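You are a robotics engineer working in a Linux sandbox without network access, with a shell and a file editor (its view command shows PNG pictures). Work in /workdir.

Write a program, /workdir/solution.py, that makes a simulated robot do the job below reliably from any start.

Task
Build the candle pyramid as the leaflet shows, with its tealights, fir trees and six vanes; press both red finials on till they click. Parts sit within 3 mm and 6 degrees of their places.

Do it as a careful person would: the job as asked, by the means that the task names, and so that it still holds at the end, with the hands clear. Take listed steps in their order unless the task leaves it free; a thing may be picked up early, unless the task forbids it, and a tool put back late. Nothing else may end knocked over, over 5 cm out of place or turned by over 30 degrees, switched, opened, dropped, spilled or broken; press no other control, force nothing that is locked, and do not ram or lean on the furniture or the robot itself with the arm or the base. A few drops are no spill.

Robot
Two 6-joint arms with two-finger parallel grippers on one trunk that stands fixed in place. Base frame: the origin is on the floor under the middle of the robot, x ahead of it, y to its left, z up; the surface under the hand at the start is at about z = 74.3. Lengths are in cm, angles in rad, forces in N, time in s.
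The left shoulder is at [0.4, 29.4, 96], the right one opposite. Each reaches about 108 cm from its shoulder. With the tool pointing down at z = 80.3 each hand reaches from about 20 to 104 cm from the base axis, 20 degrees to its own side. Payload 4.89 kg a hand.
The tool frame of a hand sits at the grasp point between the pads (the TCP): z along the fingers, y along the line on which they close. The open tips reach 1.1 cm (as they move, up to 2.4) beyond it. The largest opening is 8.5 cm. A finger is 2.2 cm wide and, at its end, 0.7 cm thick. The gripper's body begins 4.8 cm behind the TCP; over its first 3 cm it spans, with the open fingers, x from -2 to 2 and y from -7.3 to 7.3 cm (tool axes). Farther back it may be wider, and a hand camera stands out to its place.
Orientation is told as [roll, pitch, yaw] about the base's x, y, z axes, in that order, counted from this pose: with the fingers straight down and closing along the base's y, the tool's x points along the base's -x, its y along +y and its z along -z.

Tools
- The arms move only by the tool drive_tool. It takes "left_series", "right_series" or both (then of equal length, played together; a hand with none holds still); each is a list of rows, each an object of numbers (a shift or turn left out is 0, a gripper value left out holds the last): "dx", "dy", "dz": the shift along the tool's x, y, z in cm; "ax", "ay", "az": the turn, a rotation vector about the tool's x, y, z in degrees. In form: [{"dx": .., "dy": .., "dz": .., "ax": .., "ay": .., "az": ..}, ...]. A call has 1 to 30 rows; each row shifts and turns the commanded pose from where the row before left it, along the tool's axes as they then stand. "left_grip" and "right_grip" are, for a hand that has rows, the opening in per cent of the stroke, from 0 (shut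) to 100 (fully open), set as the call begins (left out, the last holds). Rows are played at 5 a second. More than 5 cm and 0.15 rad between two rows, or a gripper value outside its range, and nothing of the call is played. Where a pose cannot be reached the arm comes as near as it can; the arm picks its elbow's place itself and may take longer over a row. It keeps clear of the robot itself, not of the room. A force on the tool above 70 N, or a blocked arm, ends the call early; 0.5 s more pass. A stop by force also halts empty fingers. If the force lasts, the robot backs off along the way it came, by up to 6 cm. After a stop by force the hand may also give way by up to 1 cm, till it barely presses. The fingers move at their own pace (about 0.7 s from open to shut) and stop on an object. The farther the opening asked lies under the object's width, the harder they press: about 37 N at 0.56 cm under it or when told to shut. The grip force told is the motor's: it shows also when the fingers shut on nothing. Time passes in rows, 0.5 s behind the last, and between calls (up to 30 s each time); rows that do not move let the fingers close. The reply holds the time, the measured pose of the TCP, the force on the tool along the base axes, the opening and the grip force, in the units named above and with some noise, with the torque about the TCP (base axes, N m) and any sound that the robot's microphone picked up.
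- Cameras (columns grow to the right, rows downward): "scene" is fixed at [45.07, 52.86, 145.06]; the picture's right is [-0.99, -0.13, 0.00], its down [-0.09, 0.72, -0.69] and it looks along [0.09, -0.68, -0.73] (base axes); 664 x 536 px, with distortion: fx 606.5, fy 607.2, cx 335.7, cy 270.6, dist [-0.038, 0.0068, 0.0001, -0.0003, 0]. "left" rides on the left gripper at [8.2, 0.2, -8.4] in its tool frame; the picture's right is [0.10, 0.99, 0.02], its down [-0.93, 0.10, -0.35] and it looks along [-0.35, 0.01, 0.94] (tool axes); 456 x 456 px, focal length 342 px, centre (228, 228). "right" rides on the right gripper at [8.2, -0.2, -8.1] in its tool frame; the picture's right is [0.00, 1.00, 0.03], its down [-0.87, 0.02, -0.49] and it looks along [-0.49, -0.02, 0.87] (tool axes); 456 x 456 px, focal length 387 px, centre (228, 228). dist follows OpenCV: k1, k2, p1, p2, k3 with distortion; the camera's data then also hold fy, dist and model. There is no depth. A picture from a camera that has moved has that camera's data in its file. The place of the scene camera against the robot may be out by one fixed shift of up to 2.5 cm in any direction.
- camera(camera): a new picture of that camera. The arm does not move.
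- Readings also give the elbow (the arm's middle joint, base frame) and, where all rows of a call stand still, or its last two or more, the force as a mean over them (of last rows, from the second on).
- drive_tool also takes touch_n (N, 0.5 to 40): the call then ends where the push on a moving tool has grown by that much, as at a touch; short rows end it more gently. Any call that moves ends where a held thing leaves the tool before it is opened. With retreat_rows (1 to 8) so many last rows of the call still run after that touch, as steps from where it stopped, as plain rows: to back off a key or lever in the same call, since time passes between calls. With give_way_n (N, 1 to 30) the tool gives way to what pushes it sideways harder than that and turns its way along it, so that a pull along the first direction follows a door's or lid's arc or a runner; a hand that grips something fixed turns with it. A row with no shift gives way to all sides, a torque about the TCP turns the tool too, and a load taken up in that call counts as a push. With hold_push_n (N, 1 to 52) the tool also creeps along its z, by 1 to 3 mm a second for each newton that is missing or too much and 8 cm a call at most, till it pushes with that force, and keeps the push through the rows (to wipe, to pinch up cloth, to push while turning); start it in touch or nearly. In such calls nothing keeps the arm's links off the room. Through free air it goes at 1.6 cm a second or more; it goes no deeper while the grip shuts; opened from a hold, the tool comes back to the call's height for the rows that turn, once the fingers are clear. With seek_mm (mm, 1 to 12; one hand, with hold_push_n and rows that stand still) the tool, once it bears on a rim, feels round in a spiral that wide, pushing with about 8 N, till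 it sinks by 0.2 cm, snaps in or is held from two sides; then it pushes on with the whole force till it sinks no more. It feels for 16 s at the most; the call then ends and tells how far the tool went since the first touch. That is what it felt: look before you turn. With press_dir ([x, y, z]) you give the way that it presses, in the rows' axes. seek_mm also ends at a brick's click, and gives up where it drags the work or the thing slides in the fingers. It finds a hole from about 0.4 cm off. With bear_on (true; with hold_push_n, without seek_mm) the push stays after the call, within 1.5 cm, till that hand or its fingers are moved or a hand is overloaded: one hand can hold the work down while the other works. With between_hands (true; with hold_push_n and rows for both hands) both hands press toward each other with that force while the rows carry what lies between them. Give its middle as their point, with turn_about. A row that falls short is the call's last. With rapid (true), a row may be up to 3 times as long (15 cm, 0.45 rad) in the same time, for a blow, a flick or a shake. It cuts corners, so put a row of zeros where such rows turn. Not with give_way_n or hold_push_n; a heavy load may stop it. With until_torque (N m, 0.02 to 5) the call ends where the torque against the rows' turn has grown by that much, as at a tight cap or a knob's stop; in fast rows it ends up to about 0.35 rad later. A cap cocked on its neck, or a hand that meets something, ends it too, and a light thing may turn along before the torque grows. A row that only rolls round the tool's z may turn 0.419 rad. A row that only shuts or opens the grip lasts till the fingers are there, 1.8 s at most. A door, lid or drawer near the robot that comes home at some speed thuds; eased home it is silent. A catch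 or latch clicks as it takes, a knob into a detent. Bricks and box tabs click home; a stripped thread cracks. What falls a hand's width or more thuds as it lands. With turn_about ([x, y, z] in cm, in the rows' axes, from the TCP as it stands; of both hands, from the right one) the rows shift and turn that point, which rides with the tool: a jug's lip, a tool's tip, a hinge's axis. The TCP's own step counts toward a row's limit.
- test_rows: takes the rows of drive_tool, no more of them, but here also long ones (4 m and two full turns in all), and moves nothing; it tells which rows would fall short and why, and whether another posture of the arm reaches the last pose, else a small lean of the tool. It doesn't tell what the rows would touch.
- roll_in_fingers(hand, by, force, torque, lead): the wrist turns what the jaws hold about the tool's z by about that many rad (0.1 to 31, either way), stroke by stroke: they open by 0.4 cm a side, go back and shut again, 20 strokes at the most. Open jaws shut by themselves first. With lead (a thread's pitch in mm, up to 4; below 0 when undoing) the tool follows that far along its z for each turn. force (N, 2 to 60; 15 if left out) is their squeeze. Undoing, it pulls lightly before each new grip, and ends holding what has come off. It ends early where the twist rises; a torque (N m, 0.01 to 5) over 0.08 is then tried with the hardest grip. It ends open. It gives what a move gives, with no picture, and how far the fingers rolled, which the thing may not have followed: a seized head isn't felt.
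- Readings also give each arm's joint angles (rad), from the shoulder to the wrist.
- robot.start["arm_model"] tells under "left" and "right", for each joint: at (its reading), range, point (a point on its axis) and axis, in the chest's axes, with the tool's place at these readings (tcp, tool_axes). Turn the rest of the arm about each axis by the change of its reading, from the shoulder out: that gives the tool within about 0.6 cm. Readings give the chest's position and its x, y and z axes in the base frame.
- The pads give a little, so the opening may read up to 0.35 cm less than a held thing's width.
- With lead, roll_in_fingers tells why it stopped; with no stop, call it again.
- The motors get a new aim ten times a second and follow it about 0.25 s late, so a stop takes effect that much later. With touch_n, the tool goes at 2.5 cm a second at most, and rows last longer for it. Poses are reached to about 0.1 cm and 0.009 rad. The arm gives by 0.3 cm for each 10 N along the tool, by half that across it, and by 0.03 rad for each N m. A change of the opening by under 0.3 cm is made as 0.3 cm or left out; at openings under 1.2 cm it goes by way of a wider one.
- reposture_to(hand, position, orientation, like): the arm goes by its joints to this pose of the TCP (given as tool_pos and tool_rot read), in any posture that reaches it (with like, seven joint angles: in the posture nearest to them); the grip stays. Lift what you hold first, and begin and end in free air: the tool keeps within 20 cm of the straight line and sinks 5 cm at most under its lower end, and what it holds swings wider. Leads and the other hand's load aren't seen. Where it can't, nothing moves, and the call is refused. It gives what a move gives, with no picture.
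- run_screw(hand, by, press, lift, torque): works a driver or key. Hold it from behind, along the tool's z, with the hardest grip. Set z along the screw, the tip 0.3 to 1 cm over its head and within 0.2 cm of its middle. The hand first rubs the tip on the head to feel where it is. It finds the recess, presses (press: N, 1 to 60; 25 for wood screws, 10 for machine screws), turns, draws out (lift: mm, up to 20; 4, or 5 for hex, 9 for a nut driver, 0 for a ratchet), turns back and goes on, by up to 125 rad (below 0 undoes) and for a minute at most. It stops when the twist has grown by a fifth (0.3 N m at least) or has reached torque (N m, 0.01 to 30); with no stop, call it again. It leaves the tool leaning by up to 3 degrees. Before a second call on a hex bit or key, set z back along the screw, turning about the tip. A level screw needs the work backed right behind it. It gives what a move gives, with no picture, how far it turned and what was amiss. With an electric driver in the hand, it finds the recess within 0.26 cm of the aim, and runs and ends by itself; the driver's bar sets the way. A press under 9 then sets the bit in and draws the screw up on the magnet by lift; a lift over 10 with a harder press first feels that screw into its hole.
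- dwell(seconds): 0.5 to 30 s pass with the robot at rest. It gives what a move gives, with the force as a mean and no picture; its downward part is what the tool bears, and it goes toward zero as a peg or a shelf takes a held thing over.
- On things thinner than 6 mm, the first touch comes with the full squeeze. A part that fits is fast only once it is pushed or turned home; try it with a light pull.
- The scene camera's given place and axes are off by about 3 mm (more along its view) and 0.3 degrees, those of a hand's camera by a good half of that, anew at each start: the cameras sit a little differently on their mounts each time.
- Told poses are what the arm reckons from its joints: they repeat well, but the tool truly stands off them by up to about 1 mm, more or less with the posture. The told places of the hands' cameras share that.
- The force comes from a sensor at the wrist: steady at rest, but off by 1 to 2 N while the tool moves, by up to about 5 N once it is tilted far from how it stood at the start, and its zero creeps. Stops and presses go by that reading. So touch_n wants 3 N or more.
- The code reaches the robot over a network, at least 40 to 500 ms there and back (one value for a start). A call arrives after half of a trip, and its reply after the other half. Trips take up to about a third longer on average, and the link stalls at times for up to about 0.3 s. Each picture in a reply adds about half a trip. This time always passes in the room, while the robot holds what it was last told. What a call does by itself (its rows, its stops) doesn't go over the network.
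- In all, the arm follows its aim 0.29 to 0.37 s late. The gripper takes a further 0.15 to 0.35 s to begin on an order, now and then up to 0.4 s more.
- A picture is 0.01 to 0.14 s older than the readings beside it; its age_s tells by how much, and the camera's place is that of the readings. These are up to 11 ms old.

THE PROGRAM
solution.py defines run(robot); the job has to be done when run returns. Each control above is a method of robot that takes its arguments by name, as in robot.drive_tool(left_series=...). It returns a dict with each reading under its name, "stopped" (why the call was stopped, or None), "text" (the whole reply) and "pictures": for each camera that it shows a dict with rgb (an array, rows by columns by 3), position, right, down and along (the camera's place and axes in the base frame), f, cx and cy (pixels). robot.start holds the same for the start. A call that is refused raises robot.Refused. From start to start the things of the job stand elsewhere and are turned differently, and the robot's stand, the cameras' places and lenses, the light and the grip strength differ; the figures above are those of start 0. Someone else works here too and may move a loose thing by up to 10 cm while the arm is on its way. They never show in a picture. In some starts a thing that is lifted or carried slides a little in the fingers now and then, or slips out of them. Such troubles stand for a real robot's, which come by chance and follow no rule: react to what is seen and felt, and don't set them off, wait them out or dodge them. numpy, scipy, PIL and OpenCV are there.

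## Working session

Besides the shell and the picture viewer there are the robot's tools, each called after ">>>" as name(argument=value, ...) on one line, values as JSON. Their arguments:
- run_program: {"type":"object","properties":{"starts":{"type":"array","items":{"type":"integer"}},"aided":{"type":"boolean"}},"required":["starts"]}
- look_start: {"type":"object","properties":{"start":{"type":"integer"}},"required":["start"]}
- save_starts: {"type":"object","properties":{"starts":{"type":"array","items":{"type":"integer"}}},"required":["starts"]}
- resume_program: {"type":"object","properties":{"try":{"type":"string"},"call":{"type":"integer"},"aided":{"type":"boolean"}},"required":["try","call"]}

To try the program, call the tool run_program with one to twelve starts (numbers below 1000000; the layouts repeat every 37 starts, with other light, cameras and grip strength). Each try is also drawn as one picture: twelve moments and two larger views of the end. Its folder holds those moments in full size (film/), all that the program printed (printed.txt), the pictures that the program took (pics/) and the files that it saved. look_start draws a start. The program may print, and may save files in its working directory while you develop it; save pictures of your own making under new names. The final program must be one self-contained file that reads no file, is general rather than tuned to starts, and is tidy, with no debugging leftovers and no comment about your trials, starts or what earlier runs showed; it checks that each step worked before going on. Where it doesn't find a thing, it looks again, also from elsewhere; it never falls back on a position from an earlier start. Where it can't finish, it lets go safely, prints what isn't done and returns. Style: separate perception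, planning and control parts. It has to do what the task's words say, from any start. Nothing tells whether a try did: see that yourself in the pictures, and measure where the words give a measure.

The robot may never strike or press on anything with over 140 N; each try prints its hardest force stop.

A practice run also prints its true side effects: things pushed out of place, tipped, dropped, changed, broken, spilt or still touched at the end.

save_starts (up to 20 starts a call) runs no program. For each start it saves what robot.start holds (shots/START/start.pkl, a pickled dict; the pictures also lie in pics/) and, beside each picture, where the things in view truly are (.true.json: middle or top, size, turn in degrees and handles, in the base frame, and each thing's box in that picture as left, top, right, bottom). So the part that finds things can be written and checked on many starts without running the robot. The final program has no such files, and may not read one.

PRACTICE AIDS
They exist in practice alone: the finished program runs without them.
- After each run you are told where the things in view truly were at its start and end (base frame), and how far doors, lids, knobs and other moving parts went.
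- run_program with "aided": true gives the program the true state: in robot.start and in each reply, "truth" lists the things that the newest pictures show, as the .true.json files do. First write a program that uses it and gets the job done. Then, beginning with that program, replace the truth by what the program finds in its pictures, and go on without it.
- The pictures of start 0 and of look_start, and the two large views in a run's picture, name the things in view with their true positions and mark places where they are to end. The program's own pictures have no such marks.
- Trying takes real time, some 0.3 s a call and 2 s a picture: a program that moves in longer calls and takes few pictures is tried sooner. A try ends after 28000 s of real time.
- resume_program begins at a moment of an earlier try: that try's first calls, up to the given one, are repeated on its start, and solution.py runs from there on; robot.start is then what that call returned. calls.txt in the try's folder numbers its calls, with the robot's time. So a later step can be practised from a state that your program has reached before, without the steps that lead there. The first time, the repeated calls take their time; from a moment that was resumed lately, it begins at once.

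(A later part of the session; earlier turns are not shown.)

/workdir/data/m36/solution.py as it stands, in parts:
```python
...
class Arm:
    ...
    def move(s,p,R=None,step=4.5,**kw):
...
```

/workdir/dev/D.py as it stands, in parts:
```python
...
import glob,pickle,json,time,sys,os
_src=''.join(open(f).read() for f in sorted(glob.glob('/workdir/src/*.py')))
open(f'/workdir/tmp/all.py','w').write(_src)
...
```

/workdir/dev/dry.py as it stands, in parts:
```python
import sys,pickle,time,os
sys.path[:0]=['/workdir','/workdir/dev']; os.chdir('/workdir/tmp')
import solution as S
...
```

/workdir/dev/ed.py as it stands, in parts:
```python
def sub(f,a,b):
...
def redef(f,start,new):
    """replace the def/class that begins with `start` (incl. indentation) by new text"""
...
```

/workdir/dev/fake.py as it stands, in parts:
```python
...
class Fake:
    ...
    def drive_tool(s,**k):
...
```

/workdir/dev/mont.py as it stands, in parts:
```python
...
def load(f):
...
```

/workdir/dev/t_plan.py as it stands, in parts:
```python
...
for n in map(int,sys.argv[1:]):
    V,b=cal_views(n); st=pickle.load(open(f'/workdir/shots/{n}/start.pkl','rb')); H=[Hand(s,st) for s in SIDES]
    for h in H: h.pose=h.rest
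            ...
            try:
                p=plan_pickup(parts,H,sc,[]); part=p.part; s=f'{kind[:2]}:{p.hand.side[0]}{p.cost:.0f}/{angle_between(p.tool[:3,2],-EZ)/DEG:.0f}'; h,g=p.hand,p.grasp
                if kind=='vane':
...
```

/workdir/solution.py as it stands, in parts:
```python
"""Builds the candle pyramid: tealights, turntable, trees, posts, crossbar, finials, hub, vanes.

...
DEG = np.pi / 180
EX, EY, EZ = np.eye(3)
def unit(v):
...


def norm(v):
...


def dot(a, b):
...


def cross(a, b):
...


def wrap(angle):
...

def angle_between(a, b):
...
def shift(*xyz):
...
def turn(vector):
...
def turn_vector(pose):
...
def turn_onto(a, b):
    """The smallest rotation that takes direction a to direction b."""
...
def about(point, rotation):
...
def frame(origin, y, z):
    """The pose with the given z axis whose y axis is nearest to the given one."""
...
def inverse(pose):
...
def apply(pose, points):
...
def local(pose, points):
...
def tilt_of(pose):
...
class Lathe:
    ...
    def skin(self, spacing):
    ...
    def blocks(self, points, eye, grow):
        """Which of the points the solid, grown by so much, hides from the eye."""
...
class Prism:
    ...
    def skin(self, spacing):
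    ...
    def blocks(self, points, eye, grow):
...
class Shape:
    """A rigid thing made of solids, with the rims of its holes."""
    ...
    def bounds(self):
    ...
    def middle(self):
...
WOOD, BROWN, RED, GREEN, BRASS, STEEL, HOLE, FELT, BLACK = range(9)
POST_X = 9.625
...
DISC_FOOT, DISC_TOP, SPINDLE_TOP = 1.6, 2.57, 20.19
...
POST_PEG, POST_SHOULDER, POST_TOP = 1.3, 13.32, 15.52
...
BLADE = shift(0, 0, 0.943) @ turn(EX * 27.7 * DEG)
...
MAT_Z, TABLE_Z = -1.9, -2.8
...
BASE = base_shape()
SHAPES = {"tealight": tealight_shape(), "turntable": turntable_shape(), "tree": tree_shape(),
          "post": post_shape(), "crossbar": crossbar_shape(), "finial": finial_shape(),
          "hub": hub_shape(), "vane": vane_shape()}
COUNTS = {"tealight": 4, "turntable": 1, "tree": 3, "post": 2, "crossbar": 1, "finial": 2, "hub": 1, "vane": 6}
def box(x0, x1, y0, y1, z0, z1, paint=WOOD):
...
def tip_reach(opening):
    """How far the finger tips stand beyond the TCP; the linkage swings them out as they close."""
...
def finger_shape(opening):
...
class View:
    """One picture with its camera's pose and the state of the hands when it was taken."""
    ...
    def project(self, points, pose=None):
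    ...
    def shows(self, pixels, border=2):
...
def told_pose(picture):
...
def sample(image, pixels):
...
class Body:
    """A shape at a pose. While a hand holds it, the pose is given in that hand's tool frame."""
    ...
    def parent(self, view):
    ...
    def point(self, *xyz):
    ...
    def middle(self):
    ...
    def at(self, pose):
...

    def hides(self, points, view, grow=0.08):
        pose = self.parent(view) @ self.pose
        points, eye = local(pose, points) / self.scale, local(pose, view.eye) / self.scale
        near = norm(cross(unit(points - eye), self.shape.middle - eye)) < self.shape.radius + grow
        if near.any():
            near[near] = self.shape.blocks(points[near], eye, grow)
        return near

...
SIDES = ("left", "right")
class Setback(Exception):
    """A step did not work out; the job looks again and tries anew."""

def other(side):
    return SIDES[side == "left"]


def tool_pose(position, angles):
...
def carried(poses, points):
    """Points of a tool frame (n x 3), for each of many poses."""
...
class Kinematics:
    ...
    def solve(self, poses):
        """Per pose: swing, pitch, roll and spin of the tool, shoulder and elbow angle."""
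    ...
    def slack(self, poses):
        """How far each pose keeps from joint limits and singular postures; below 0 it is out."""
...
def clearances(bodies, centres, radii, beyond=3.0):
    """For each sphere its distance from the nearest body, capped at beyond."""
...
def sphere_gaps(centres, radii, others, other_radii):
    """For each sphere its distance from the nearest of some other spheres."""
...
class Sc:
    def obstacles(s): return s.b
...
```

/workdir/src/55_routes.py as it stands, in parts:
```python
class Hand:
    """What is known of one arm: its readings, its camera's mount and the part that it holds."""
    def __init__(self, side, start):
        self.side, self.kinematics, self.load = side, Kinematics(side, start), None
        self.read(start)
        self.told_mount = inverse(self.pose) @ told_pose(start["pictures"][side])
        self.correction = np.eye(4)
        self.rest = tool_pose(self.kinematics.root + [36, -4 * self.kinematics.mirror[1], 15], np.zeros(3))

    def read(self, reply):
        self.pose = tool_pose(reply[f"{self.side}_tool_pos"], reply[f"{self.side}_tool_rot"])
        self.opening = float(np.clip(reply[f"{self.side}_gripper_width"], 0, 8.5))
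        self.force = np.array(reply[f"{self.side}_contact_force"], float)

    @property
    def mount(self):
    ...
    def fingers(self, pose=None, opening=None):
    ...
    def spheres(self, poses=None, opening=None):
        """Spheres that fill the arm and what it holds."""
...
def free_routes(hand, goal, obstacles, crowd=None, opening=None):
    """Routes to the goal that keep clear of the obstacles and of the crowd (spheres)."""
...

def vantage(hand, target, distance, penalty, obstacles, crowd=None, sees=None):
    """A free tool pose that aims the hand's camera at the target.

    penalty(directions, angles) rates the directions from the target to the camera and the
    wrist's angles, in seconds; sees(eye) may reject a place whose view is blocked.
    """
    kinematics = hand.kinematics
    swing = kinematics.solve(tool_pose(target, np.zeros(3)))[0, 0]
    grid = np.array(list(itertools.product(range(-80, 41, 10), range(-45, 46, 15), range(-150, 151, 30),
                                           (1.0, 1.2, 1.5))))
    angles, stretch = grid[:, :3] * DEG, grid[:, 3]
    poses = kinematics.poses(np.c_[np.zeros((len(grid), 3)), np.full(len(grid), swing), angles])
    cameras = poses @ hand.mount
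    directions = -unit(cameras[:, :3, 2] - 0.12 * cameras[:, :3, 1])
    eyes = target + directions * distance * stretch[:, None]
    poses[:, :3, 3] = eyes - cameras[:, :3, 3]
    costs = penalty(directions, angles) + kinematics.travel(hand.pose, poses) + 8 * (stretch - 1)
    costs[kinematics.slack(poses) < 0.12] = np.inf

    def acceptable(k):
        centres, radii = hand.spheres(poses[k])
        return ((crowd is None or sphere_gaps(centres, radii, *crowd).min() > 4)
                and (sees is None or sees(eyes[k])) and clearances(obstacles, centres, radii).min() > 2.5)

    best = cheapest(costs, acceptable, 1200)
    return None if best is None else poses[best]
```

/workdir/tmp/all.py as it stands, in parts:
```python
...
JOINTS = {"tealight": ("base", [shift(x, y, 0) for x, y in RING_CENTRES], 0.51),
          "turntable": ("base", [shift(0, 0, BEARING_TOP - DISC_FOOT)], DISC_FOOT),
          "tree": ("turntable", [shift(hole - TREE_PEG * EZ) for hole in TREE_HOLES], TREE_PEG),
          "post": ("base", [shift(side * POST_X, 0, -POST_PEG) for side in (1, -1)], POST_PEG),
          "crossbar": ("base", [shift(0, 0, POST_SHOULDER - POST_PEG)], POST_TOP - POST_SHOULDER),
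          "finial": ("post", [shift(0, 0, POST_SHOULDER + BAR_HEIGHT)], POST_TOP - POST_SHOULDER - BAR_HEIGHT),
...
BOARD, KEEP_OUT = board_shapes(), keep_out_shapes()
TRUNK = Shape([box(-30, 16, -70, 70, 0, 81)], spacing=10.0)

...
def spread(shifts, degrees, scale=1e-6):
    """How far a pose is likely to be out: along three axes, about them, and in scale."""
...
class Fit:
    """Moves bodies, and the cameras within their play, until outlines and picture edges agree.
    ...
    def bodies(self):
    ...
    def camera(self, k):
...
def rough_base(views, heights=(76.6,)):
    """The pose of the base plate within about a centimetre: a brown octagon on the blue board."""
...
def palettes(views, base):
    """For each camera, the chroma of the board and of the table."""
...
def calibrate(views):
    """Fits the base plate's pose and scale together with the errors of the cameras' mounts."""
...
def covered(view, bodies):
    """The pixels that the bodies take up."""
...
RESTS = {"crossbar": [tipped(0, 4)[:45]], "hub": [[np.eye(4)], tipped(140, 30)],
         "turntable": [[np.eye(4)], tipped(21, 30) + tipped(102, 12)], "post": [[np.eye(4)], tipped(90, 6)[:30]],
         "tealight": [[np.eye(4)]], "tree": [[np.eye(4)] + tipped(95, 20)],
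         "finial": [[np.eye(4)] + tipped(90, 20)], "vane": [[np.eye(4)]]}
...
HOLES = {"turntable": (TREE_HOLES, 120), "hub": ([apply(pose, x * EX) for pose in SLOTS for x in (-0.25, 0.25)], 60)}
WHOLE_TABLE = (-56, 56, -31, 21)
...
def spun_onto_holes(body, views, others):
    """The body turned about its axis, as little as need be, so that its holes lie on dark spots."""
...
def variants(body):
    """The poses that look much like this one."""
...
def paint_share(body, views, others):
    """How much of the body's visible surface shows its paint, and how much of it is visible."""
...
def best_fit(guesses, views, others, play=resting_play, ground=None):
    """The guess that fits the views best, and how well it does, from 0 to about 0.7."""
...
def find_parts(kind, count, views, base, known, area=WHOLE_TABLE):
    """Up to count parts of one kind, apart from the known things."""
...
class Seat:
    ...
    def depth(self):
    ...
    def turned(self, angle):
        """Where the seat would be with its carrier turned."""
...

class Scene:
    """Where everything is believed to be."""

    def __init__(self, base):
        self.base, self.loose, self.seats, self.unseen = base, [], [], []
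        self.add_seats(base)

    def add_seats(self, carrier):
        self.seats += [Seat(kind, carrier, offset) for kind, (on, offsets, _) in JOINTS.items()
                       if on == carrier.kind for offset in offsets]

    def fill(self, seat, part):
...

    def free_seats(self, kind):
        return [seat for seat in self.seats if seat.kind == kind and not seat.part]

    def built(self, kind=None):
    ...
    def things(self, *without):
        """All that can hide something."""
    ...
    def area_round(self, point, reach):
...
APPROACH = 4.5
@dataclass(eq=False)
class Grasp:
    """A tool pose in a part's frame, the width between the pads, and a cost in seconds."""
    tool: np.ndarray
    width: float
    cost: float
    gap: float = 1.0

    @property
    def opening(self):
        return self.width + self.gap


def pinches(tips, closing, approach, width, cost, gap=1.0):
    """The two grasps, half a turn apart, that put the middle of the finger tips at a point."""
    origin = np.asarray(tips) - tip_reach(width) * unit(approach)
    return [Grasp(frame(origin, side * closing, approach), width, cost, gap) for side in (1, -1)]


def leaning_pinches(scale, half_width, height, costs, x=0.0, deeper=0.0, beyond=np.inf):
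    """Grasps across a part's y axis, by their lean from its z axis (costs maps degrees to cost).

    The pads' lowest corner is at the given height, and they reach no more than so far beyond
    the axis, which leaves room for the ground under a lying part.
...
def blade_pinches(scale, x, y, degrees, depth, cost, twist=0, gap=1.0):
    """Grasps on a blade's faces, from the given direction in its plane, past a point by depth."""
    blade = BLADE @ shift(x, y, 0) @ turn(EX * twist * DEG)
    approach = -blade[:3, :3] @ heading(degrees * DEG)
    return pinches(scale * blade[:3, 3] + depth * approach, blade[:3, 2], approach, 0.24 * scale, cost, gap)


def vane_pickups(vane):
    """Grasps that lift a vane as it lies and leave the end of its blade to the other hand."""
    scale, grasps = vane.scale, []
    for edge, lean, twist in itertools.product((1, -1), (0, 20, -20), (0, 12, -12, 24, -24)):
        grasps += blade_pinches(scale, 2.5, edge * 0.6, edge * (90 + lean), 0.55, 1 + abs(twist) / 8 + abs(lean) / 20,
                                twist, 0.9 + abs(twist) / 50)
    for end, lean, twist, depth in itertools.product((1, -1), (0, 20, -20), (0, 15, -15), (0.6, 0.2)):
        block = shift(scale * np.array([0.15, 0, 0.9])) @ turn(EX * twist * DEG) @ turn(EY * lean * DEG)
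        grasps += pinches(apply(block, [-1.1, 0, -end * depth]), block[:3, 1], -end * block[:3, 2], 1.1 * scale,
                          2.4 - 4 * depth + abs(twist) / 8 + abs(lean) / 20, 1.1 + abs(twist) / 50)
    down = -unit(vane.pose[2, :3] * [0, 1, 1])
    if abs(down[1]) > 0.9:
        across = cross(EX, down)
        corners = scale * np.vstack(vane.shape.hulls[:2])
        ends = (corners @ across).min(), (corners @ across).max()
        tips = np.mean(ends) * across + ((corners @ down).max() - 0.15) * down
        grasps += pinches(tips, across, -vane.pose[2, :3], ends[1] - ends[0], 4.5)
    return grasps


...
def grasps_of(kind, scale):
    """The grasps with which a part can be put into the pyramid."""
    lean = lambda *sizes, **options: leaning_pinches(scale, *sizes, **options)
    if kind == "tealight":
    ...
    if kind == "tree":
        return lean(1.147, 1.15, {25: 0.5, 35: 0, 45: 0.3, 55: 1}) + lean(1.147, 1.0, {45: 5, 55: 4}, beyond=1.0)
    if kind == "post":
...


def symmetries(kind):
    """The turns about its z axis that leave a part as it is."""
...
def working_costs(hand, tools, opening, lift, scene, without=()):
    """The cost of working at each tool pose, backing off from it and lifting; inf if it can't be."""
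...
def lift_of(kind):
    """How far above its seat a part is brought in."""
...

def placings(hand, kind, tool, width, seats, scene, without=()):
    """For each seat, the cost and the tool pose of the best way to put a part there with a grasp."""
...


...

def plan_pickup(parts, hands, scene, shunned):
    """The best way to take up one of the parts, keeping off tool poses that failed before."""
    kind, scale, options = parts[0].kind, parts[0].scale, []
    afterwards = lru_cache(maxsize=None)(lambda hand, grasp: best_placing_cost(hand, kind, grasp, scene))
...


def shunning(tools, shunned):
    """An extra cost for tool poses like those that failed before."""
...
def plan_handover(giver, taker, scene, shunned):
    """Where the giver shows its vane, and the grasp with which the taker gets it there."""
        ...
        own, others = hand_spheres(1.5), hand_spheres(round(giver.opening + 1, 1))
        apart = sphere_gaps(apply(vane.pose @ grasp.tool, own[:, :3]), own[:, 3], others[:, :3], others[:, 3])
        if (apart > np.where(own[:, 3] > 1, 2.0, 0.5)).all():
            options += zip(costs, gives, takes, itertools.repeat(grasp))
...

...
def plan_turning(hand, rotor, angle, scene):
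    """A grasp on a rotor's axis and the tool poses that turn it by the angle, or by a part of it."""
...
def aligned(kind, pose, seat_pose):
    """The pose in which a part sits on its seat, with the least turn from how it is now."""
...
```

```bash
cd /workdir && cat > src/42_track.py <<'E'


ARM_PLAY = spread(0.04, 0.05)


def close_play(body):
    """How far a known body may be out. A held one can slide and swivel between the pads."""
    if body.holder:
        return spread((0.3, 0.15, 0.3), (4, 7, 4))
    if body.kind == "base":
        return spread(0.15, (0.05, 0.05, 0.4))
    return spread(0.25, (2.5, 2.5, 8))


def spin_of(rotor, riders, views, others):
    """The angle by which a rotor has turned, from the paint of the trees or vanes on it."""
    angles = np.arange(-180, 180, 2) * DEG
    poses = np.array([rotor.pose @ turn(EZ * angle) for angle in angles])
    score = -0.05 * abs(angles)
    for view in views:
        free = 1 - covered(view, [each for each in others if each.kind in ("tealight", "finial") or each.holder])
        for rider in riders:
            paint = GREEN if rider.kind == "tree" else RED
            marks = rider.point(rider.shape.skin[rider.shape.skin[:, 6] == paint, :3][::3])
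            pixels = view.project(carried(poses, local(rotor.pose, marks)))
            score += (view.shows(pixels) * sample(np.float32(free * (view.paint(paint) - 0.3)), pixels)).mean(1)
    return angles[score.argmax()]


def fit_together(bodies, views, others):
    """Fits bodies that are known within a few millimetres; gives each with its rating."""
    def fitted(guesses):
        return Fit([(guess, close_play(guess)) for guess in guesses], views, others, jitter=ARM_PLAY)

    rough = fitted(bodies).run((6, 4), (3, 2, 1.5)).bodies
    rest = lambda body, group: others + [each for each in group if each is not body]
    spun = [spun_onto_holes(body, views, rest(body, rough)) if body.kind in HOLES else body for body in rough]
    fit = fitted(spun).run((2.5, 2, 1.5), (1.2, 1, 1))
    found = fit.bodies
    return [(body, fit.support(i) * paint_share(body, views, rest(body, found))[0]) for i, body in enumerate(found)]


def is_gone(body, view, others):
    """Whether a view clearly shows that the body is not where it was."""
    share, visible = paint_share(body, [view], others)
    if visible < 0.3:
        return False
    support = Fit([(body, spread(0.1, 1))], [view], others).run((3, 2, 1.5, 1.2)).support()
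    NOTE("there", body.kind, visible, share, support)
    return share * support < 0.1
E
cat > src/65_matings.py <<'E'


@dataclass
class Mating:
    """A point of the held part (nose) that has to pass a point of the target (mouth) by a depth."""
    seat: Seat
    target: Body
    nose: np.ndarray
    mouth: np.ndarray
    depth: float
    standoff: float = 1.2
    slant: float = 0.0

    @property
    def axis(self):
        return self.seat.pose[:3, 2]

    def points(self, hand):
        return np.array([apply(hand.pose, hand.load.point(self.nose)), self.target.point(self.mouth)])

    def height(self, hand):
        nose, mouth = self.points(hand)
        return dot(nose - mouth, self.axis)

    def tool(self, hand, height, scene):
        """The tool pose that has the part in line with its seat and the nose so far above the mouth."""
        part, seat_pose = hand.load, self.seat.pose
        if part.kind == "crossbar":
            first, second = (post.point(0, 0, POST_TOP) for post in scene.built("post"))
            seat_pose = frame(seat_pose[:3, 3], cross(self.axis, first - second), self.axis)
        goal = part.at(aligned(part.kind, hand.pose @ part.pose, seat_pose) @ turn(EY * self.slant))
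        offset = self.target.point(self.mouth) + height * self.axis - goal.point(self.nose)
        return shift(offset) @ goal.pose @ inverse(part.pose)


def plan_matings(hand, seat, scene):
    """The steps that seat the held part. The crossbar, held aslant, meets one peg after another."""
    nose = EZ * hand.load.shape.bounds[0][2]
    mouth = apply(seat.offset, nose + JOINTS[seat.kind][2] * EZ)
    if seat.kind != "crossbar":
        return [Mating(seat, seat.carrier, nose, mouth, seat.depth)]
    low, high = sorted(scene.built("post"), key=lambda post: -local(hand.pose @ hand.load.pose, post.middle)[0])
    return [Mating(seat, scene.built("turntable")[0], nose, SPINDLE_TOP * EZ, 2.0),
            Mating(seat, low, POST_X * EX, POST_TOP * EZ, 0.45, 1.0, 3.5 * DEG),
            Mating(seat, high, -POST_X * EX, POST_TOP * EZ, 0.6, 0.5, 3.5 * DEG)]


def plan_seat(hand, scene, shunned):
    """The seat for the held part, the tool pose there, and the angle by which to turn the carrier first."""
    kind, tool = hand.load.kind, inverse(hand.load.pose)
    seats = scene.free_seats(kind)
    costs, tools = placings(hand, kind, tool, hand.opening, seats, scene, shunned=shunned)
    options = list(zip(costs, seats, tools, itertools.repeat(0.0)))
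    if kind in ("tree", "vane"):
        turns = list(itertools.product(seats, np.arange(-175, 180, 10) * DEG))
        costs, tools = placings(hand, kind, tool, hand.opening, [seat.turned(angle) for seat, angle in turns],
                                scene, scene.built(kind), shunned)
        options += [(cost + 4 + abs(angle), seat, tool, angle) for cost, tool, (seat, angle) in zip(costs, tools, turns)]
    best = min(options, key=lambda option: option[0])
    return best[1:] if np.isfinite(best[0]) else None


def plan_set_down(hand, scene):
    """A tool pose that lays the held part on a free spot of the board, as low as it can lie."""
    part, base = hand.load, scene.base
    spots = base.point(np.array(list(itertools.product(range(-34, 35, 4), range(-19, 8, 3), [MAT_Z + 1]))))
    room = clearances(scene.things(), spots, 0.0, part.shape.radius + 3)
    spots = spots[np.argsort(0.03 * norm(spots - hand.rest[:3, 3]) - room)[:6]] - EZ
    swing = hand.kinematics.solve(tool_pose(spots[0], np.zeros(3)))[0, 0]
    angles = DEG * np.array(list(itertools.product(range(-60, 31, 5), (0,), (0, 180 - 15, 90, -90))))
    tools = hand.kinematics.poses(np.array([[*spot, swing, *turns] for spot in spots for turns in angles]))
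    points = carried(tools, part.point(np.vstack(part.shape.hulls)))
    middles = carried(tools, part.middle[None])[:, 0]
    tools[:, :3, 3] += tools[:, :3, 3] - np.c_[middles[:, :2], points[..., 2].min(1)]
    tilts = angle_between((tools @ part.pose)[:, :3, 2], EZ)
    poise = np.ptp(points[..., 2], axis=1) if part.kind == "vane" else 20 * tilts
    costs = poise + working_costs(hand, tools, hand.opening + 1, 3, scene)
    if not np.isfinite(costs.min()):
        raise Setback(f"no place to set the {part.kind} down")
    return tools[costs.argmin()]
E
cat > src/70_control.py <<'E'


# ============================================================================ control


def rows_through(start, poses):
    rows = []
    for before, after in zip([start, *poses], poses):
        step = inverse(before) @ after
        values = [*step[:3, 3], *turn_vector(step) / DEG]
        rows.append({key: round(float(v), 4) for key, v in zip(("dx", "dy", "dz", "ax", "ay", "az"), values)})
    return rows


def blend(start, goal, share):
    rotation = turn(share * turn_vector(goal @ inverse(start)))
    return shift(share * (goal - start)[:3, 3]) @ about(start[:3, 3], rotation) @ start


def apart(first, second):
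    """How far two poses are apart; 0.1 rad counts as much as 1 cm."""
    return max(norm((first - second)[:3, 3]), 10 * norm(turn_vector(first @ inverse(second))))


def straight(start, goal, step):
    """Poses on the straight way to the goal, at most step apart."""
    count = int(np.ceil(max(apart(start, goal) / step, norm(turn_vector(goal @ inverse(start))) / 0.12, 1)))
    return np.array([blend(start, goal, k / count) for k in range(1, count + 1)])


class Rig:
    """Moves the arms, works the grippers and takes the pictures."""

    def __init__(self, robot):
        self.robot, self.scene, self.palettes, self.clicks = robot, None, {}, 0
        self.hands = [Hand(side, robot.start) for side in SIDES]

    def partner(self, hand):
        return self.hands[hand is self.hands[0]]

    def drive(self, hand, poses, opening=None, **options):
        """Plays the poses as rows. Returns whether a touch that was asked for ended them."""
        if opening is not None:
            options[f"{hand.side}_grip"] = float(np.clip(100 * opening / 8.5, 0, 100))
        for first in range(0, len(poses), 30):
            batch = poses[first:first + 30]
            reply = self.robot.drive_tool(**{f"{hand.side}_series": rows_through(hand.aim, batch)}, **options)
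            for each in self.hands:
                each.read(reply)
            self.clicks += "click" in reply["text"]
            if "as much as was asked" in (reply["stopped"] or ""):
                run = (batch[-1] - hand.aim)[:3, 3]
                share = dot((hand.pose - hand.aim)[:3, 3], run) / (dot(run, run) + 1e-9)
                hand.aim = blend(hand.aim, batch[-1], np.clip(share, 0, 1))
                return True
            off = apart(hand.pose, batch[-1]) > 0.45
            hand.aim = hand.pose if off or reply["stopped"] else batch[-1]
            if reply["stopped"] or off and "hold_push_n" not in options:
                raise Setback(f"the {hand.side} arm did not arrive: {reply['stopped'] or 'it fell short'}")
        return False

    def go(self, hand, goal, opening=None):
        """Travels through free air to the goal. The other arm, if it is idle, makes way."""
        partner = self.partner(hand)

        def route(crowd):
            widest = max(hand.opening, opening or 0)
            return next(free_routes(hand, goal, self.scene.obstacles(), crowd, widest), None)

        poses = route(partner.spheres())
        if poses is None and not partner.load and goal is not hand.rest:
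            self.park(partner)
            poses = route(partner.spheres())
        if poses is None:
            raise Setback(f"no free way for the {hand.side} arm")
        self.drive(hand, poses, opening)
        hand.aim = blend(hand.aim, hand.pose, 0.25)

    def park(self, hand):
        if apart(hand.pose, hand.rest) > 1:
            self.go(hand, hand.rest)

    def rise(self, hand, height):
        """Goes straight up to the height, as far as the arm reaches."""
        poses = straight(hand.aim, shift(0, 0, max(height - hand.aim[2, 3], 0)) @ hand.aim, 3)
        self.drive(hand, poses[np.minimum.accumulate(hand.kinematics.slack(poses)) > 0])

    def slide(self, hand, goal, step=0.5, touch=None):
        """Goes straight to the goal; with touch (N) it stops at that force and says so."""
        return self.drive(hand, straight(hand.aim, goal, step), **({"touch_n": touch} if touch else {}))

    def centre(self, hand, goal, nose):
        """Goes to the goal and then nudges the tool until a point of it (nose) is in place."""
        if self.slide(hand, goal, 0.4, 6):
            return False
        for _ in range(3):
            miss = apply(goal, nose) - apply(hand.pose, nose)
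            NOTE("miss", miss)
            if abs(miss[:2]).max() < 0.055:
                break
            self.slide(hand, shift(0.8 * miss * (abs(miss) > 0.05)) @ hand.aim)
        return True

    def set_fingers(self, hand, opening):
        self.drive(hand, [hand.aim], opening)

    def back_off(self, hand):
        self.slide(hand, hand.aim @ shift(0, 0, -APPROACH), 1.2)

    def press(self, hand, direction, force, seconds):
        """Pushes in a direction (base axes) with a force for some time."""
        self.drive(hand, [hand.aim] * int(5 * seconds), hold_push_n=force,
                   press_dir=[float(v) for v in direction @ hand.aim[:3, :3]])
        hand.aim = hand.pose

    def view(self, hand):
        picture = self.robot.camera(camera=hand.side)["pictures"][hand.side]
        hand.pose = told_pose(picture) @ inverse(hand.told_mount)
        view = View(picture, told_pose(picture) @ hand.correction, hand.side,
                    {each.side: each.pose for each in self.hands}, [each.fingers() for each in self.hands])
        view.palette = self.palettes.get(hand.side)
        return view

    def look(self, hand, target, distance, penalty, sees=None):
        """Brings the hand's camera to a good place (see vantage) and takes a picture there."""
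        partner = self.partner(hand)
        crowd = partner.spheres(partner.pose if partner.load else partner.rest)
        trouble = Setback(f"the {hand.side} camera finds no place to look from")
        for pose in itertools.islice(vantages(hand, target, distance, penalty, self.scene.obstacles(), crowd, sees), 4):
            try:
                self.go(hand, pose)
                return self.view(hand)
            except Setback as setback:
                NOTE("look failed", str(setback))
                trouble = setback
        raise trouble

    def look_round(self, hand, points, elevation, screens, earlier=(), count=2):
        """Close views of some points from well apart, past the bodies that may screen them."""
        target, views = points.mean(0), []

        def penalty(directions, _):
            return (8 * abs(np.arcsin(directions[:, 2]) - elevation * DEG)
                    + sum(14 * (directions @ unit(view.eye - target)) ** 2 for view in views)
                    + sum(5 * (directions @ unit(view.eye - target)) ** 2 for view in earlier))

        def sees(eye):
            return not any(body.screens(points, eye, 0.25).any() for body in screens)

        for _ in range(count):
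            views.append(self.look(hand, target, 20, penalty, sees))
        return views
E
cat > src/80_job.py <<'E'


# ============================================================================ the job

# Views of each hand's half of the board: target, distance, direction to the camera (x counts
# outward), and the wrist's spin where the calibration needs a certain one.
OVERVIEW = [((30, -7), 46, (0, -0.1, 1), 0), ((28, -10), 42, (0.45, -0.5, 1), 0), ((30, -8), 44, (-0.6, -0.5, 1), 0),
            ((8, -12), 42, (0, -0.15, 1), 0), ((0, -3), 38, (-0.45, 0, 1), 90), ((0, 0), 25, (0, -1, 1), 0),
            ((0, -3), 36, (0.2, 0.1, 1), -90)]
WATCH_ELEVATION = {"crossbar": 20, "finial": 20, "hub": 8, "vane": 40}
PATIENCE = 8


class Builder:
    """Builds the pyramid part by part, looking before and after each step."""

    def __init__(self, robot):
        self.rig, self.shunned, self.clicked = Rig(robot), [], []

    @property
    def scene(self):
        return self.rig.scene

    @property
    def holder(self):
        return next((hand for hand in self.rig.hands if hand.load), None)

    def build(self):
        self.persist(self.survey)
        for kind in JOINTS:
            while self.scene.free_seats(kind):
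                NOTE("state", self)
                self.persist(self.install, kind)

    def persist(self, step, *arguments):
        """Tries a step until it works, each time with what the last try has shown."""
        self.shunned = []
        for _ in range(PATIENCE - 1):
            try:
                return step(*arguments)
            except Setback as setback:
                print(f"Trying again: {setback}.")
        return step(*arguments)

    def install(self, kind):
        if not self.holder:
            self.search()
            self.take_up(kind)
        plan = plan_seat(self.holder, self.scene, self.shunned)
        if plan is None and kind == "vane":
            self.hand_over(self.holder)
            plan = plan_seat(self.holder, self.scene, self.shunned)
        for _ in range(4):
            if plan and plan[2]:
                self.turn_rotor(plan[0].carrier, plan[2])
                plan = plan_seat(self.holder, self.scene, self.shunned)
        if plan is None or plan[2]:
            self.set_down(self.holder)
            raise Setback(f"the {kind} can't be put in the way it is held")
        self.put_in(self.holder, *plan[:2])

    # ------------------------------------------------------------------------ looking

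    def overview(self, hand):
        base, views = self.scene.base, []
        outward = np.array([-hand.kinematics.mirror[1], 1, 1])
        for target, distance, direction, spin in OVERVIEW:
            wanted = base.pose[:3, :3] @ (outward * direction)
            views.append(self.rig.look(hand, apply(base.pose, outward * [*target, 0]), distance, lambda directions, angles: (
                20 * angle_between(directions, wanted) + (3 if spin else 0.5) * abs(angles[:, 2] - spin * DEG))))
        self.rig.park(hand)
        return views

    def survey(self):
        """Finds the base plate, calibrates the cameras on it and finds the parts."""
        rig = self.rig
        pictures = dict(rig.robot.start["pictures"])
        for hand in rig.hands:
            rig.rise(hand, hand.rest[2, 3])
        if rig.scene:
            for hand in rig.hands:
                rig.park(hand)
            pictures = {name: rig.robot.camera(camera=name)["pictures"][name] for name in pictures}
        rig.scene = Scene(Body(BASE, rough_base([View(p, told_pose(p), name) for name, p in pictures.items()])))
        rig.scene.unseen = UNSURVEYED
        rig.park(rig.hands[1])
        views = [view for hand in rig.hands for view in self.overview(hand)]
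        fit = calibrate(views)
        NOTE("calibrated", fit.support(), views)
        if fit.support() < 0.35:
            raise Setback("the base plate is not clearly seen")
        for view, pose in [(view, fit.camera(k)) for k, view in enumerate(views)]:
            view.pose, rig.palettes[view.camera] = pose, view.palette
        for hand in rig.hands:
            hand.correction = hand.correction @ fit.mount(hand.side)
        rig.scene = Scene(fit.bodies[0])
        self.collect(views, WHOLE_TABLE)

    def missing(self):
        known = [part.kind for part in self.scene.loose + self.scene.built()]
        return {kind: COUNTS[kind] - known.count(kind) for kind in RESTS if known.count(kind) < COUNTS[kind]}

    def collect(self, views, area):
        scene = self.scene
        for kind, count in self.missing().items():
            scene.loose += find_parts(kind, count, views, scene.base, scene.loose + scene.built(), area)
        NOTE("collected", self.missing(), views, scene)

    def search(self):
        """Looks for parts that were lost sight of: round where they were, then all over the table."""
        rig, scene = self.rig, self.scene
        while scene.lost:
            part = scene.lost.pop()
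            area, top = scene.area_round(part.middle, 15), local(scene.base.pose, part.point(part.shape.bounds[1]))[2]
            for hand in rig.hands:
                rig.rise(hand, scene.base.pose[2, 3] + top + 8)
            scene.unseen = [Shape([box(*area, TABLE_Z, min(top, 2 * part.shape.radius))], spacing=5.0)]
            hand = min(rig.hands, key=lambda each: norm(each.rest[:3, 3] - part.middle))
            target = np.r_[part.middle[:2], scene.base.pose[2, 3] - 1]
            try:
                views = [rig.look(hand, target, 38, lambda directions, _: 20 * angle_between(directions, wanted))
                         for wanted in ((-0.4, 0.5, 1), (0.1, 0, 1), (-0.4, -0.5, 1))]
            finally:
                scene.unseen = []
            self.collect(views, area)

    def check_loose(self, view):
        """Notices parts that someone has moved."""
        gone = [part for part in self.scene.loose if is_gone(part, view, self.scene.things(part))]
        NOTE("checked", [part.kind for part in gone], view, self.scene)
        for part in gone:
            self.scene.lose(part)
        if gone:
            raise Setback(f"a {gone[0].kind} is no longer where it was")

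    def inspect(self, hand, part):
        """Takes a close look at a loose part."""
        others = self.scene.things(part)
        points = np.array([part.middle, part.point(0, 0, part.shape.middle[2])]) + 0.4 * EZ
        views = self.rig.look_round(hand, points, 50, others)
        found, rating = best_fit(variants(part), views, others, ground=self.scene.base)
        NOTE("inspected", part.kind, rating, apart(found.pose, part.pose), tilt_of(found.pose) / DEG, views, part, found, others)
        if rating < 0.15:
            self.scene.lose(part)
            raise Setback(f"a {part.kind} is not where it was")
        part.pose = found.pose

    def refit(self, views, *bodies):
        """Brings the poses of held or built parts up to date; returns their ratings."""
        scene, loads = self.scene, [hand.load for hand in self.rig.hands if hand.load]
        for rotor in bodies:
            riders = [seat.part for seat in scene.seats
                      if seat.carrier is rotor and seat.part and seat.kind in ("tree", "vane")]
            if riders:
                scene.move(rotor, rotor.pose @ turn(EZ * spin_of(rotor, riders, views, scene.things() + loads)))
        others = [body for body in scene.things() + loads if body not in bodies]
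        fits = fit_together(bodies, views, others)
        NOTE("refit", [(b.kind, r, local(b.pose, f.pose[:3, 3]), turn_vector(inverse(b.pose) @ f.pose) / DEG) for b, (f, r) in zip(bodies, fits)], views, bodies, fits, others)
        for body, (found, rating) in zip(bodies, fits):
            if rating > 0.15:
                scene.move(body, found.pose)
        return [rating for _, rating in fits]

    # ------------------------------------------------------------------------ handling

    def close_on(self, hand, tool, grasp, squeeze=0.8):
        """Feels its way to the tool pose and grips; lets go again if nothing of that width is there."""
        rig = self.rig
        blocked = rig.slide(hand, tool @ shift(0, 0, -0.6), 0.5, 4) or rig.slide(hand, tool, 0.2, 4)
        if not blocked or apart(hand.pose, tool) < 0.3:
            rig.set_fingers(hand, grasp.width - squeeze)
            NOTE("gripped", blocked, grasp.width, hand.opening, hand.squeeze, hand.force)
            if abs(hand.opening - grasp.width) < 0.45 and hand.squeeze > 5:
                return
            rig.set_fingers(hand, max(grasp.opening, hand.opening + 0.6))
        rig.back_off(hand)
        raise Setback("the fingers met something" if blocked else "the grip missed")

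    def take_up(self, kind):
        rig, scene = self.rig, self.scene
        if not any(part.kind == kind for part in scene.loose):
            self.collect([view for hand in rig.hands for view in self.overview(hand)], WHOLE_TABLE)
        plan = plan_pickup([part for part in scene.loose if part.kind == kind], kind, rig.hands, scene, self.shunned)
        self.inspect(plan.hand, plan.part)
        plan = plan_pickup([plan.part], kind, rig.hands, scene, self.shunned)
        hand, part = plan.hand, plan.part
        NOTE("pickup", kind, hand.side, plan.cost, plan.grasp.width, angle_between(plan.tool[:3, 2], -EZ) / DEG, plan.tool[:3, 3])
        rig.go(hand, plan.tool @ shift(0, 0, -APPROACH), plan.grasp.opening)
        self.check_loose(rig.view(hand))
        self.shunned.append(plan.tool)
        self.close_on(hand, plan.tool, plan.grasp, 0.2 if kind == "tealight" else 0.8)
        scene.loose.remove(part)
        hand.load = Body(part.shape, plan.grasp.held, part.scale, hand.side)
        rig.slide(hand, shift(0, 0, 4) @ hand.aim, 0.7)
        self.check_load(hand)

    def check_load(self, hand):
        """Makes sure that the hand still has its part."""
        if hand.squeeze < 5 or self.refit([self.rig.view(hand)], hand.load)[0] < 0.1:
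            part = self.release(hand)
            self.scene.lost.append(part)
            raise Setback(f"the {part.kind} is not in the fingers")

    def release(self, hand):
        part, hand.load = Body(hand.load.shape, hand.pose @ hand.load.pose, hand.load.scale), None
        self.rig.set_fingers(hand, max(hand.opening + 0.9, 1.25))
        return part

    def set_down(self, hand):
        tool = plan_set_down(hand, self.scene)
        self.rig.go(hand, shift(0, 0, 3) @ tool)
        self.rig.slide(hand, shift(0, 0, -0.5) @ tool, 0.15, 4)
        self.scene.lost.append(self.release(hand))
        self.rig.back_off(hand)

    def hand_over(self, giver):
        """Passes a vane to the other hand, which takes it by the end of its blade."""
        rig, taker, vane = self.rig, self.rig.partner(giver), giver.load
        rig.go(giver, plan_handover(giver, taker, self.scene, self.shunned)[0])
        views = [rig.view(giver)]
        points = apply(giver.pose, vane.point(np.array([[0, 0, 0.4], [6, 0, 1]])))
        views += rig.look_round(taker, points, 20, [], views)
        found, rating = best_fit(variants(vane), views, [], close_play)
        NOTE("shown", rating, apart(found.pose, vane.pose), views, vane, found)
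        vane.pose = found.pose
        give, grasp = plan_handover(giver, taker, self.scene, self.shunned)
        self.shunned.append(give)
        rig.go(giver, give)
        rig.go(taker, giver.pose @ vane.pose @ grasp.tool @ shift(0, 0, -APPROACH), grasp.opening)
        self.refit(views[1:] + [rig.view(giver), rig.view(taker)], vane)
        self.close_on(taker, giver.pose @ vane.pose @ grasp.tool, grasp)
        taker.load = Body(vane.shape, grasp.held, vane.scale, taker.side)
        self.release(giver)
        rig.back_off(giver)
        self.check_load(taker)

    def turn_rotor(self, rotor, angle):
        """Turns the turntable or the hub with the free hand."""
        rig, hand = self.rig, self.rig.partner(self.holder)
        rig.park(self.holder)
        grasp, tools = plan_turning(hand, rotor, angle, self.scene)
        NOTE("turning", rotor.kind, angle / DEG, len(tools))
        rig.go(hand, tools[0] @ shift(0, 0, -APPROACH), grasp.opening)
        self.close_on(hand, tools[0], grasp)
        try:
            rig.drive(hand, tools[1:])
        finally:
            self.scene.move(rotor, hand.aim @ inverse(tools[0]) @ rotor.pose)
            rig.set_fingers(hand, grasp.opening)
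            rig.back_off(hand)
        self.refit([rig.view(hand)], rotor)

    def watch(self, hand, mating, count=2):
        """Views of a mating by the hand that holds the part and by the other one."""
        rig, views = self.rig, [self.rig.view(hand)]
        screens = self.scene.things(mating.target) + [hand.fingers()]
        elevation = WATCH_ELEVATION.get(mating.seat.kind, 32)
        return views + rig.look_round(rig.partner(hand), mating.points(hand), elevation, screens, views, count)

    def engage(self, hand, mating):
        """Lines the nose up over the mouth by sight and feels it in."""
        rig, scene = self.rig, self.scene
        for _ in range(5):
            rig.slide(hand, mating.tool(hand, mating.standoff, scene), 0.5, 8)
            if min(self.refit(self.watch(hand, mating), hand.load, mating.target)) < 0.15:
                self.check_load(hand)
                continue
            if apart(hand.pose, mating.tool(hand, mating.standoff, scene)) > 0.8:
                continue
            if rig.centre(hand, mating.tool(hand, 0.35, scene), hand.load.point(mating.nose)):
                if self.feel_in(hand, mating.axis, mating.height(hand) + mating.depth):
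                    return
            rig.slide(hand, shift((mating.standoff - mating.height(hand)) * mating.axis) @ hand.aim)
        raise Setback(f"the {hand.load.kind} does not go in")

    def feel_in(self, hand, axis, distance):
        """Sinks gently by a distance, for as long as the part gives way; says if it got there."""
        start, goal = hand.pose, shift(-(distance + 0.1) * axis) @ hand.aim
        left = distance
        while True:
            touched = self.rig.slide(hand, goal, 0.13, 4)
            before, left = left, distance - dot((start - hand.pose)[:3, 3], axis)
            NOTE("felt", touched, distance, left, hand.force)
            if not touched or left < 0.12 or before - left < 0.1:
                return left < 0.25

    def put_in(self, hand, seat, tool):
        rig, scene, kind = self.rig, self.scene, seat.kind
        self.shunned.append(tool)
        rig.go(hand, shift(0, 0, lift_of(kind)) @ tool)
        for mating in plan_matings(hand, seat, scene):
            self.engage(hand, mating)
        if kind == "crossbar":
            mating.slant = 0
            rig.slide(hand, mating.tool(hand, 0.5 - seat.depth, scene), 0.15, 8)
            self.feel_in(hand, mating.axis, mating.height(hand) + seat.depth)
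        if kind == "finial":
            rig.press(hand, -mating.axis, 50, 3)
            NOTE("pressed", mating.height(hand), hand.force, rig.clicks)
        part = self.release(hand)
        rig.back_off(hand)
        rating = self.refit([rig.view(each) for each in rig.hands], part, seat.carrier)[0]
        offset, twist = seat.error(part)
        NOTE("placed", kind, rating, local(seat.pose, part.pose[:3, 3]), twist / DEG)
        if rating < 0.15 or offset > 0.3 or twist > 7 * DEG:
            (scene.lost if rating < 0.15 else scene.loose).append(part)
            raise Setback(f"the {kind} does not sit in its place")
        scene.fill(seat, part)


def run(robot):
    builder = Builder(robot)
    try:
        builder.build()
    except Setback as setback:
        print(f"Stopped: {setback}.")
E
python - <<'E'
import sys; sys.path.insert(0,'/workdir/dev')
from ed import *
sub('20','TRUNK = Shape(','UNSURVEYED = [Shape([box(-48, right, -28, 16, TABLE_Z, top)], spacing=5.0) for right, top in ((-10, 20), (50, 5))]\nTRUNK = Shape(')
redef('30','    def hides','''
    def screens(self, points, eye, grow, parent=np.eye(4)):
        """Which of the points the body, grown by so much, hides from the eye."""
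        points, eye = (local(parent @ self.pose, each) / self.scale for each in (points, eye))
        near = norm(cross(unit(points - eye), self.shape.middle - eye)) < self.shape.radius + grow
        if near.any():
            near[near] = self.shape.blocks(points[near], eye, grow)
        return near

    def hides(self, points, view, grow=0.08):
        return self.screens(points, view.eye, grow, self.parent(view))
''')
sub('45','self.base, self.loose, self.seats, self.unseen = base, [], [], []','self.base, self.loose, self.lost, self.seats, self.unseen = base, [], [], [], []')
sub('45','    def free_seats','''    def lose(self, part):
        self.loose.remove(part)
        self.lost.append(part)

    def free_seats''')
sub('45','''

class Scene:''','''
    def error(self, part):
        """How far a part is from sitting here: the distance of its middle, and the angle."""
        seated = part.at(aligned(self.kind, part.pose, self.pose))
        return norm(seated.pose[:3, 3] - part.pose[:3, 3]), norm(turn_vector(inverse(seated.pose) @ part.pose))


class Scene:''')
redef('50','def other','')
sub('55','''        self.correction = np.eye(4)
''','''        self.aim, self.correction = self.pose, np.eye(4)
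''')
sub('55','''_contact_force"], float)
''','''_contact_force"], float)
        self.squeeze = reply[f"{self.side}_grip_force"]
''')
sub('55','def vantage(','def vantages(')
sub('55','"""A free tool pose that aims the hand\'s camera at the target.','"""Free tool poses that aim the hand\'s camera at the target, the best first.')
s=open('/workdir/src/55_routes.py').read(); i=s.index('\n    def acceptable(k):\n        centres, radii = hand.spheres(poses[k])')
open('/workdir/src/55_routes.py','w').write(s[:i]+'''    for k in np.argsort(costs)[:2500]:
        if np.isfinite(costs[k]) and (sees is None or sees(eyes[k])):
            centres, radii = hand.spheres(poses[k])
            if sphere_gaps(centres, radii, *crowd).min() > 4 and clearances(obstacles, centres, radii).min() > 2.5:
                yield poses[k]
                costs[directions @ directions[k] > 0.96] = np.inf
''')
sub('55','obstacles, crowd=None, sees=None','obstacles, crowd, sees=None')
redef('60','class Grasp','''
class Grasp:
    """A tool pose in a part's frame, the width between the pads, and a cost in seconds.

    Where the pads meet the part's faces at an angle, normal is that of the faces.
    """
    tool: np.ndarray
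    width: float
    cost: float
    gap: float = 1.0
    normal: np.ndarray = None

    @property
    def opening(self):
        return self.width + self.gap

    @property
    def held(self):
        """The part's pose in the tool frame once the pads have squared it up."""
        normal = EY if self.normal is None else self.normal @ self.tool[:3, :3]
        return about(tip_reach(self.width) * EZ, turn_onto(normal, np.sign(normal[1]) * EY)) @ inverse(self.tool)
''')
sub('60','def pinches(tips, closing, approach, width, cost, gap=1.0):','def pinches(tips, closing, approach, width, cost, gap=1.0, normal=None):')
sub('60','approach), width, cost, gap) for side','approach), width, cost, gap, normal) for side')
sub('60','approach, 0.24 * scale, cost, gap)','approach, 0.24 * scale, cost, gap, BLADE[:3, 2])')
sub('60','1.1 + abs(twist) / 50)','1.1 + abs(twist) / 50, EY)')
sub('60','ends[1] - ends[0], 4.5)','ends[1] - ends[0], 4.5, normal=EZ)')
redef('60','def placings','''
def placings(hand, kind, tool, width, seats, scene, without=(), shunned=()):
    """For each seat, the cost and the tool pose of the best way to put a part there with a grasp."""
    tools = np.array([seat.pose @ symmetries(kind) @ tool for seat in seats])
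    costs = working_costs(hand, tools.reshape(-1, 4, 4), width + 0.8, lift_of(kind), scene, without)
    costs = (costs + shunning(tools.reshape(-1, 4, 4), shunned)).reshape(len(seats), -1)
    return costs.min(1), tools[np.arange(len(seats)), costs.argmin(1)]
''')
sub('60','def plan_pickup(parts, hands','def plan_pickup(parts, kind, hands')
sub('60','kind, scale, options = parts[0].kind, parts[0].scale, []','scale, options = scene.base.scale, []')
sub('60','''lean(1.147, 1.0, {45: 5, 55: 4}, beyond=1.0)''','''lean(1.147, 1.0, {55: 4, 65: 3, 75: 3, 85: 4}, beyond=1.0)''')
sub('60','''        apart = sphere_gaps(''','''        between = sphere_gaps(''')
sub('60','if (apart > np','if (between > np')
sub('dev/t_plan.py'.join(['/workdir/','']),'plan_pickup(parts,H','plan_pickup(parts,kind,H')
E
cat > dev/wrap.py <<'E'


# ---- dev wrapper
import pickle,io,base64,time,traceback,builtins
np.set_printoptions(suppress=True,precision=2,linewidth=200)
_REG={'base':BASE,'trunk':TRUNK,**SHAPES,**{f'b{i}':s for i,s in enumerate(BOARD)},**{f'k{i}':s for i,s in enumerate(KEEP_OUT)},**{f'u{i}':s for i,s in enumerate(UNSURVEYED)}}
_INV={id(s):k for k,s in _REG.items()}
class _Robot:
    def __init__(s,r): s.r=r; s.start=r.start; s.Refused=r.Refused; s.n=0; s.t=0; s.ids={}; s.keep=[]
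    def __getattr__(s,name):
        def f(**k):
            s.n+=1; rep=getattr(s.r,name)(**k); s.t=rep.get('time_s',s.t)
            for c,p in rep.get('pictures',{}).items(): s.ids[id(p['rgb'])]=f'{s.n+1:03d}_{c}'
            extra=[l for l in rep['text'].split('\n') if l and not l.startswith(('left_','right_','chest','time_s'))]
            if name=='drive_tool': print(s.n,s.t,{a:(len(b) if 'series' in a else b) for a,b in k.items()},extra,{a:b for a,b in rep.items() if a not in s.start},file=_F['raw'],flush=True)
            return rep
        return f
class _P(pickle.Pickler):
    def persistent_id(s,o):
        if isinstance(o,_Robot): return ('robot',)
        if isinstance(o,type) and globals().get(o.__name__) is o and o is not Rotation: return ('cls',o.__name__)
        if isinstance(o,Shape):
            if id(o) in _INV: return ('shape',_INV[id(o)])
            if o.solids[0].paint==BLACK: return ('finger',round(2*float(o.solids[0].top[:,1].min()),1))
        if isinstance(o,View): return ('view',_F['robot'].ids.get(id(o.rgb)),{k:v for k,v in vars(o).items() if k not in('rgb','paints','channels','chroma')})
class _U(pickle.Unpickler):
    folder=None
    def persistent_load(s,p):
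        if p[0]=='robot': return _F.get('robot')
        if p[0]=='cls': return globals()[p[1]]
        if p[0]=='shape': return _REG[p[1]]
        if p[0]=='finger': return finger_shape(p[1])
        v=View.__new__(View); v.__dict__.update(p[2]); v.paints={}; v.name=p[1]
        if s.folder: v.rgb=cv2.imread(f'{s.folder}/pics/{p[1]}.png')[...,::-1].copy()
        return v
_F={}
def _txt(a):
    if isinstance(a,(bool,np.bool_,str,int,dict)) or a is None: return str(a)
    if isinstance(a,(float,np.floating)): return f'{a:.2f}'
    if isinstance(a,np.ndarray): return '['+' '.join(f'{x:.2f}' for x in a.ravel())+']' if a.size<10 else ''
    if isinstance(a,(list,tuple)) and not any(isinstance(x,(View,Body)) or isinstance(x,tuple) and isinstance(x[0],Body) for x in a): return ' '.join(map(_txt,a))
    return ''
def NOTE(*a):
    if 'log' not in _F: return
    r=_F['robot']; pos=_F['pkl'].tell(); _P(_F['pkl']).dump(a); _F['pkl'].flush()
    builtins.print(pos,r.n,round(r.t),' '.join(filter(None,map(_txt,a))),file=_F['log'],flush=True)
    if a[0]=='state' and _STOP and len(a[1].scene.built())>=_STOP: raise KeyboardInterrupt
def print(*a,**k):
    if 'file' not in k: NOTE('PRINT',*a)
    if 'file' in k or not str(a[0]).startswith('Trying'): builtins.print(*a,**k)
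_run=run
def run(robot):
    _F.update(robot=_Robot(robot),log=open('log.txt','w'),pkl=open('log.pkl','wb'),raw=open('raw.txt','w'))
    if _STATE:
        b=_U(io.BytesIO(base64.b64decode(_STATE))).load()[1]
        Builder.__init__=lambda s,r: s.__dict__.update(b.__dict__); Builder.survey=lambda s:None
    try: _run(_F['robot'])
    except KeyboardInterrupt: pass
    except Exception: print(traceback.format_exc()[-900:])
    NOTE('end',time.process_time())
E
cat > dev/build.py <<'E'
"""build.py [final] [stop=N] [resume=runfolder:k]  (k = index of 'state' line)"""
import glob,sys,base64,re
src=''.join(open(f).read() for f in sorted(glob.glob('/workdir/src/*.py'))); A=dict((a.split('=')+[1])[:2] for a in sys.argv[1:])
src=re.sub(r'\n{4,}','\n\n\n',src)
if 'final' in A: src=''.join(l for l in src.splitlines(True) if not l.lstrip().startswith('NOTE('))
else:
    state=''
    if 'resume' in A:
        d,k=A['resume'].split(':'); L=[l.split() for l in open(f'/workdir/runs/{d}/log.txt') if re.match(r'\d+ \d+ \d+ ',l)]; i=[j for j,l in enumerate(L) if l[3]=='state'][int(k)]
        state=base64.b64encode(open(f'/workdir/runs/{d}/log.pkl','rb').read()[int(L[i][0]):int(L[i+1][0])]).decode(); print('resume at call',L[i][1])
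    src+=open('/workdir/dev/wrap.py').read()+f'_STOP={A.get("stop",0)}\n_STATE="{state}"\n'
open('/workdir/solution.py','w').write(src)
E
python dev/build.py && python -c "import solution"
```

```text
(no output)
```

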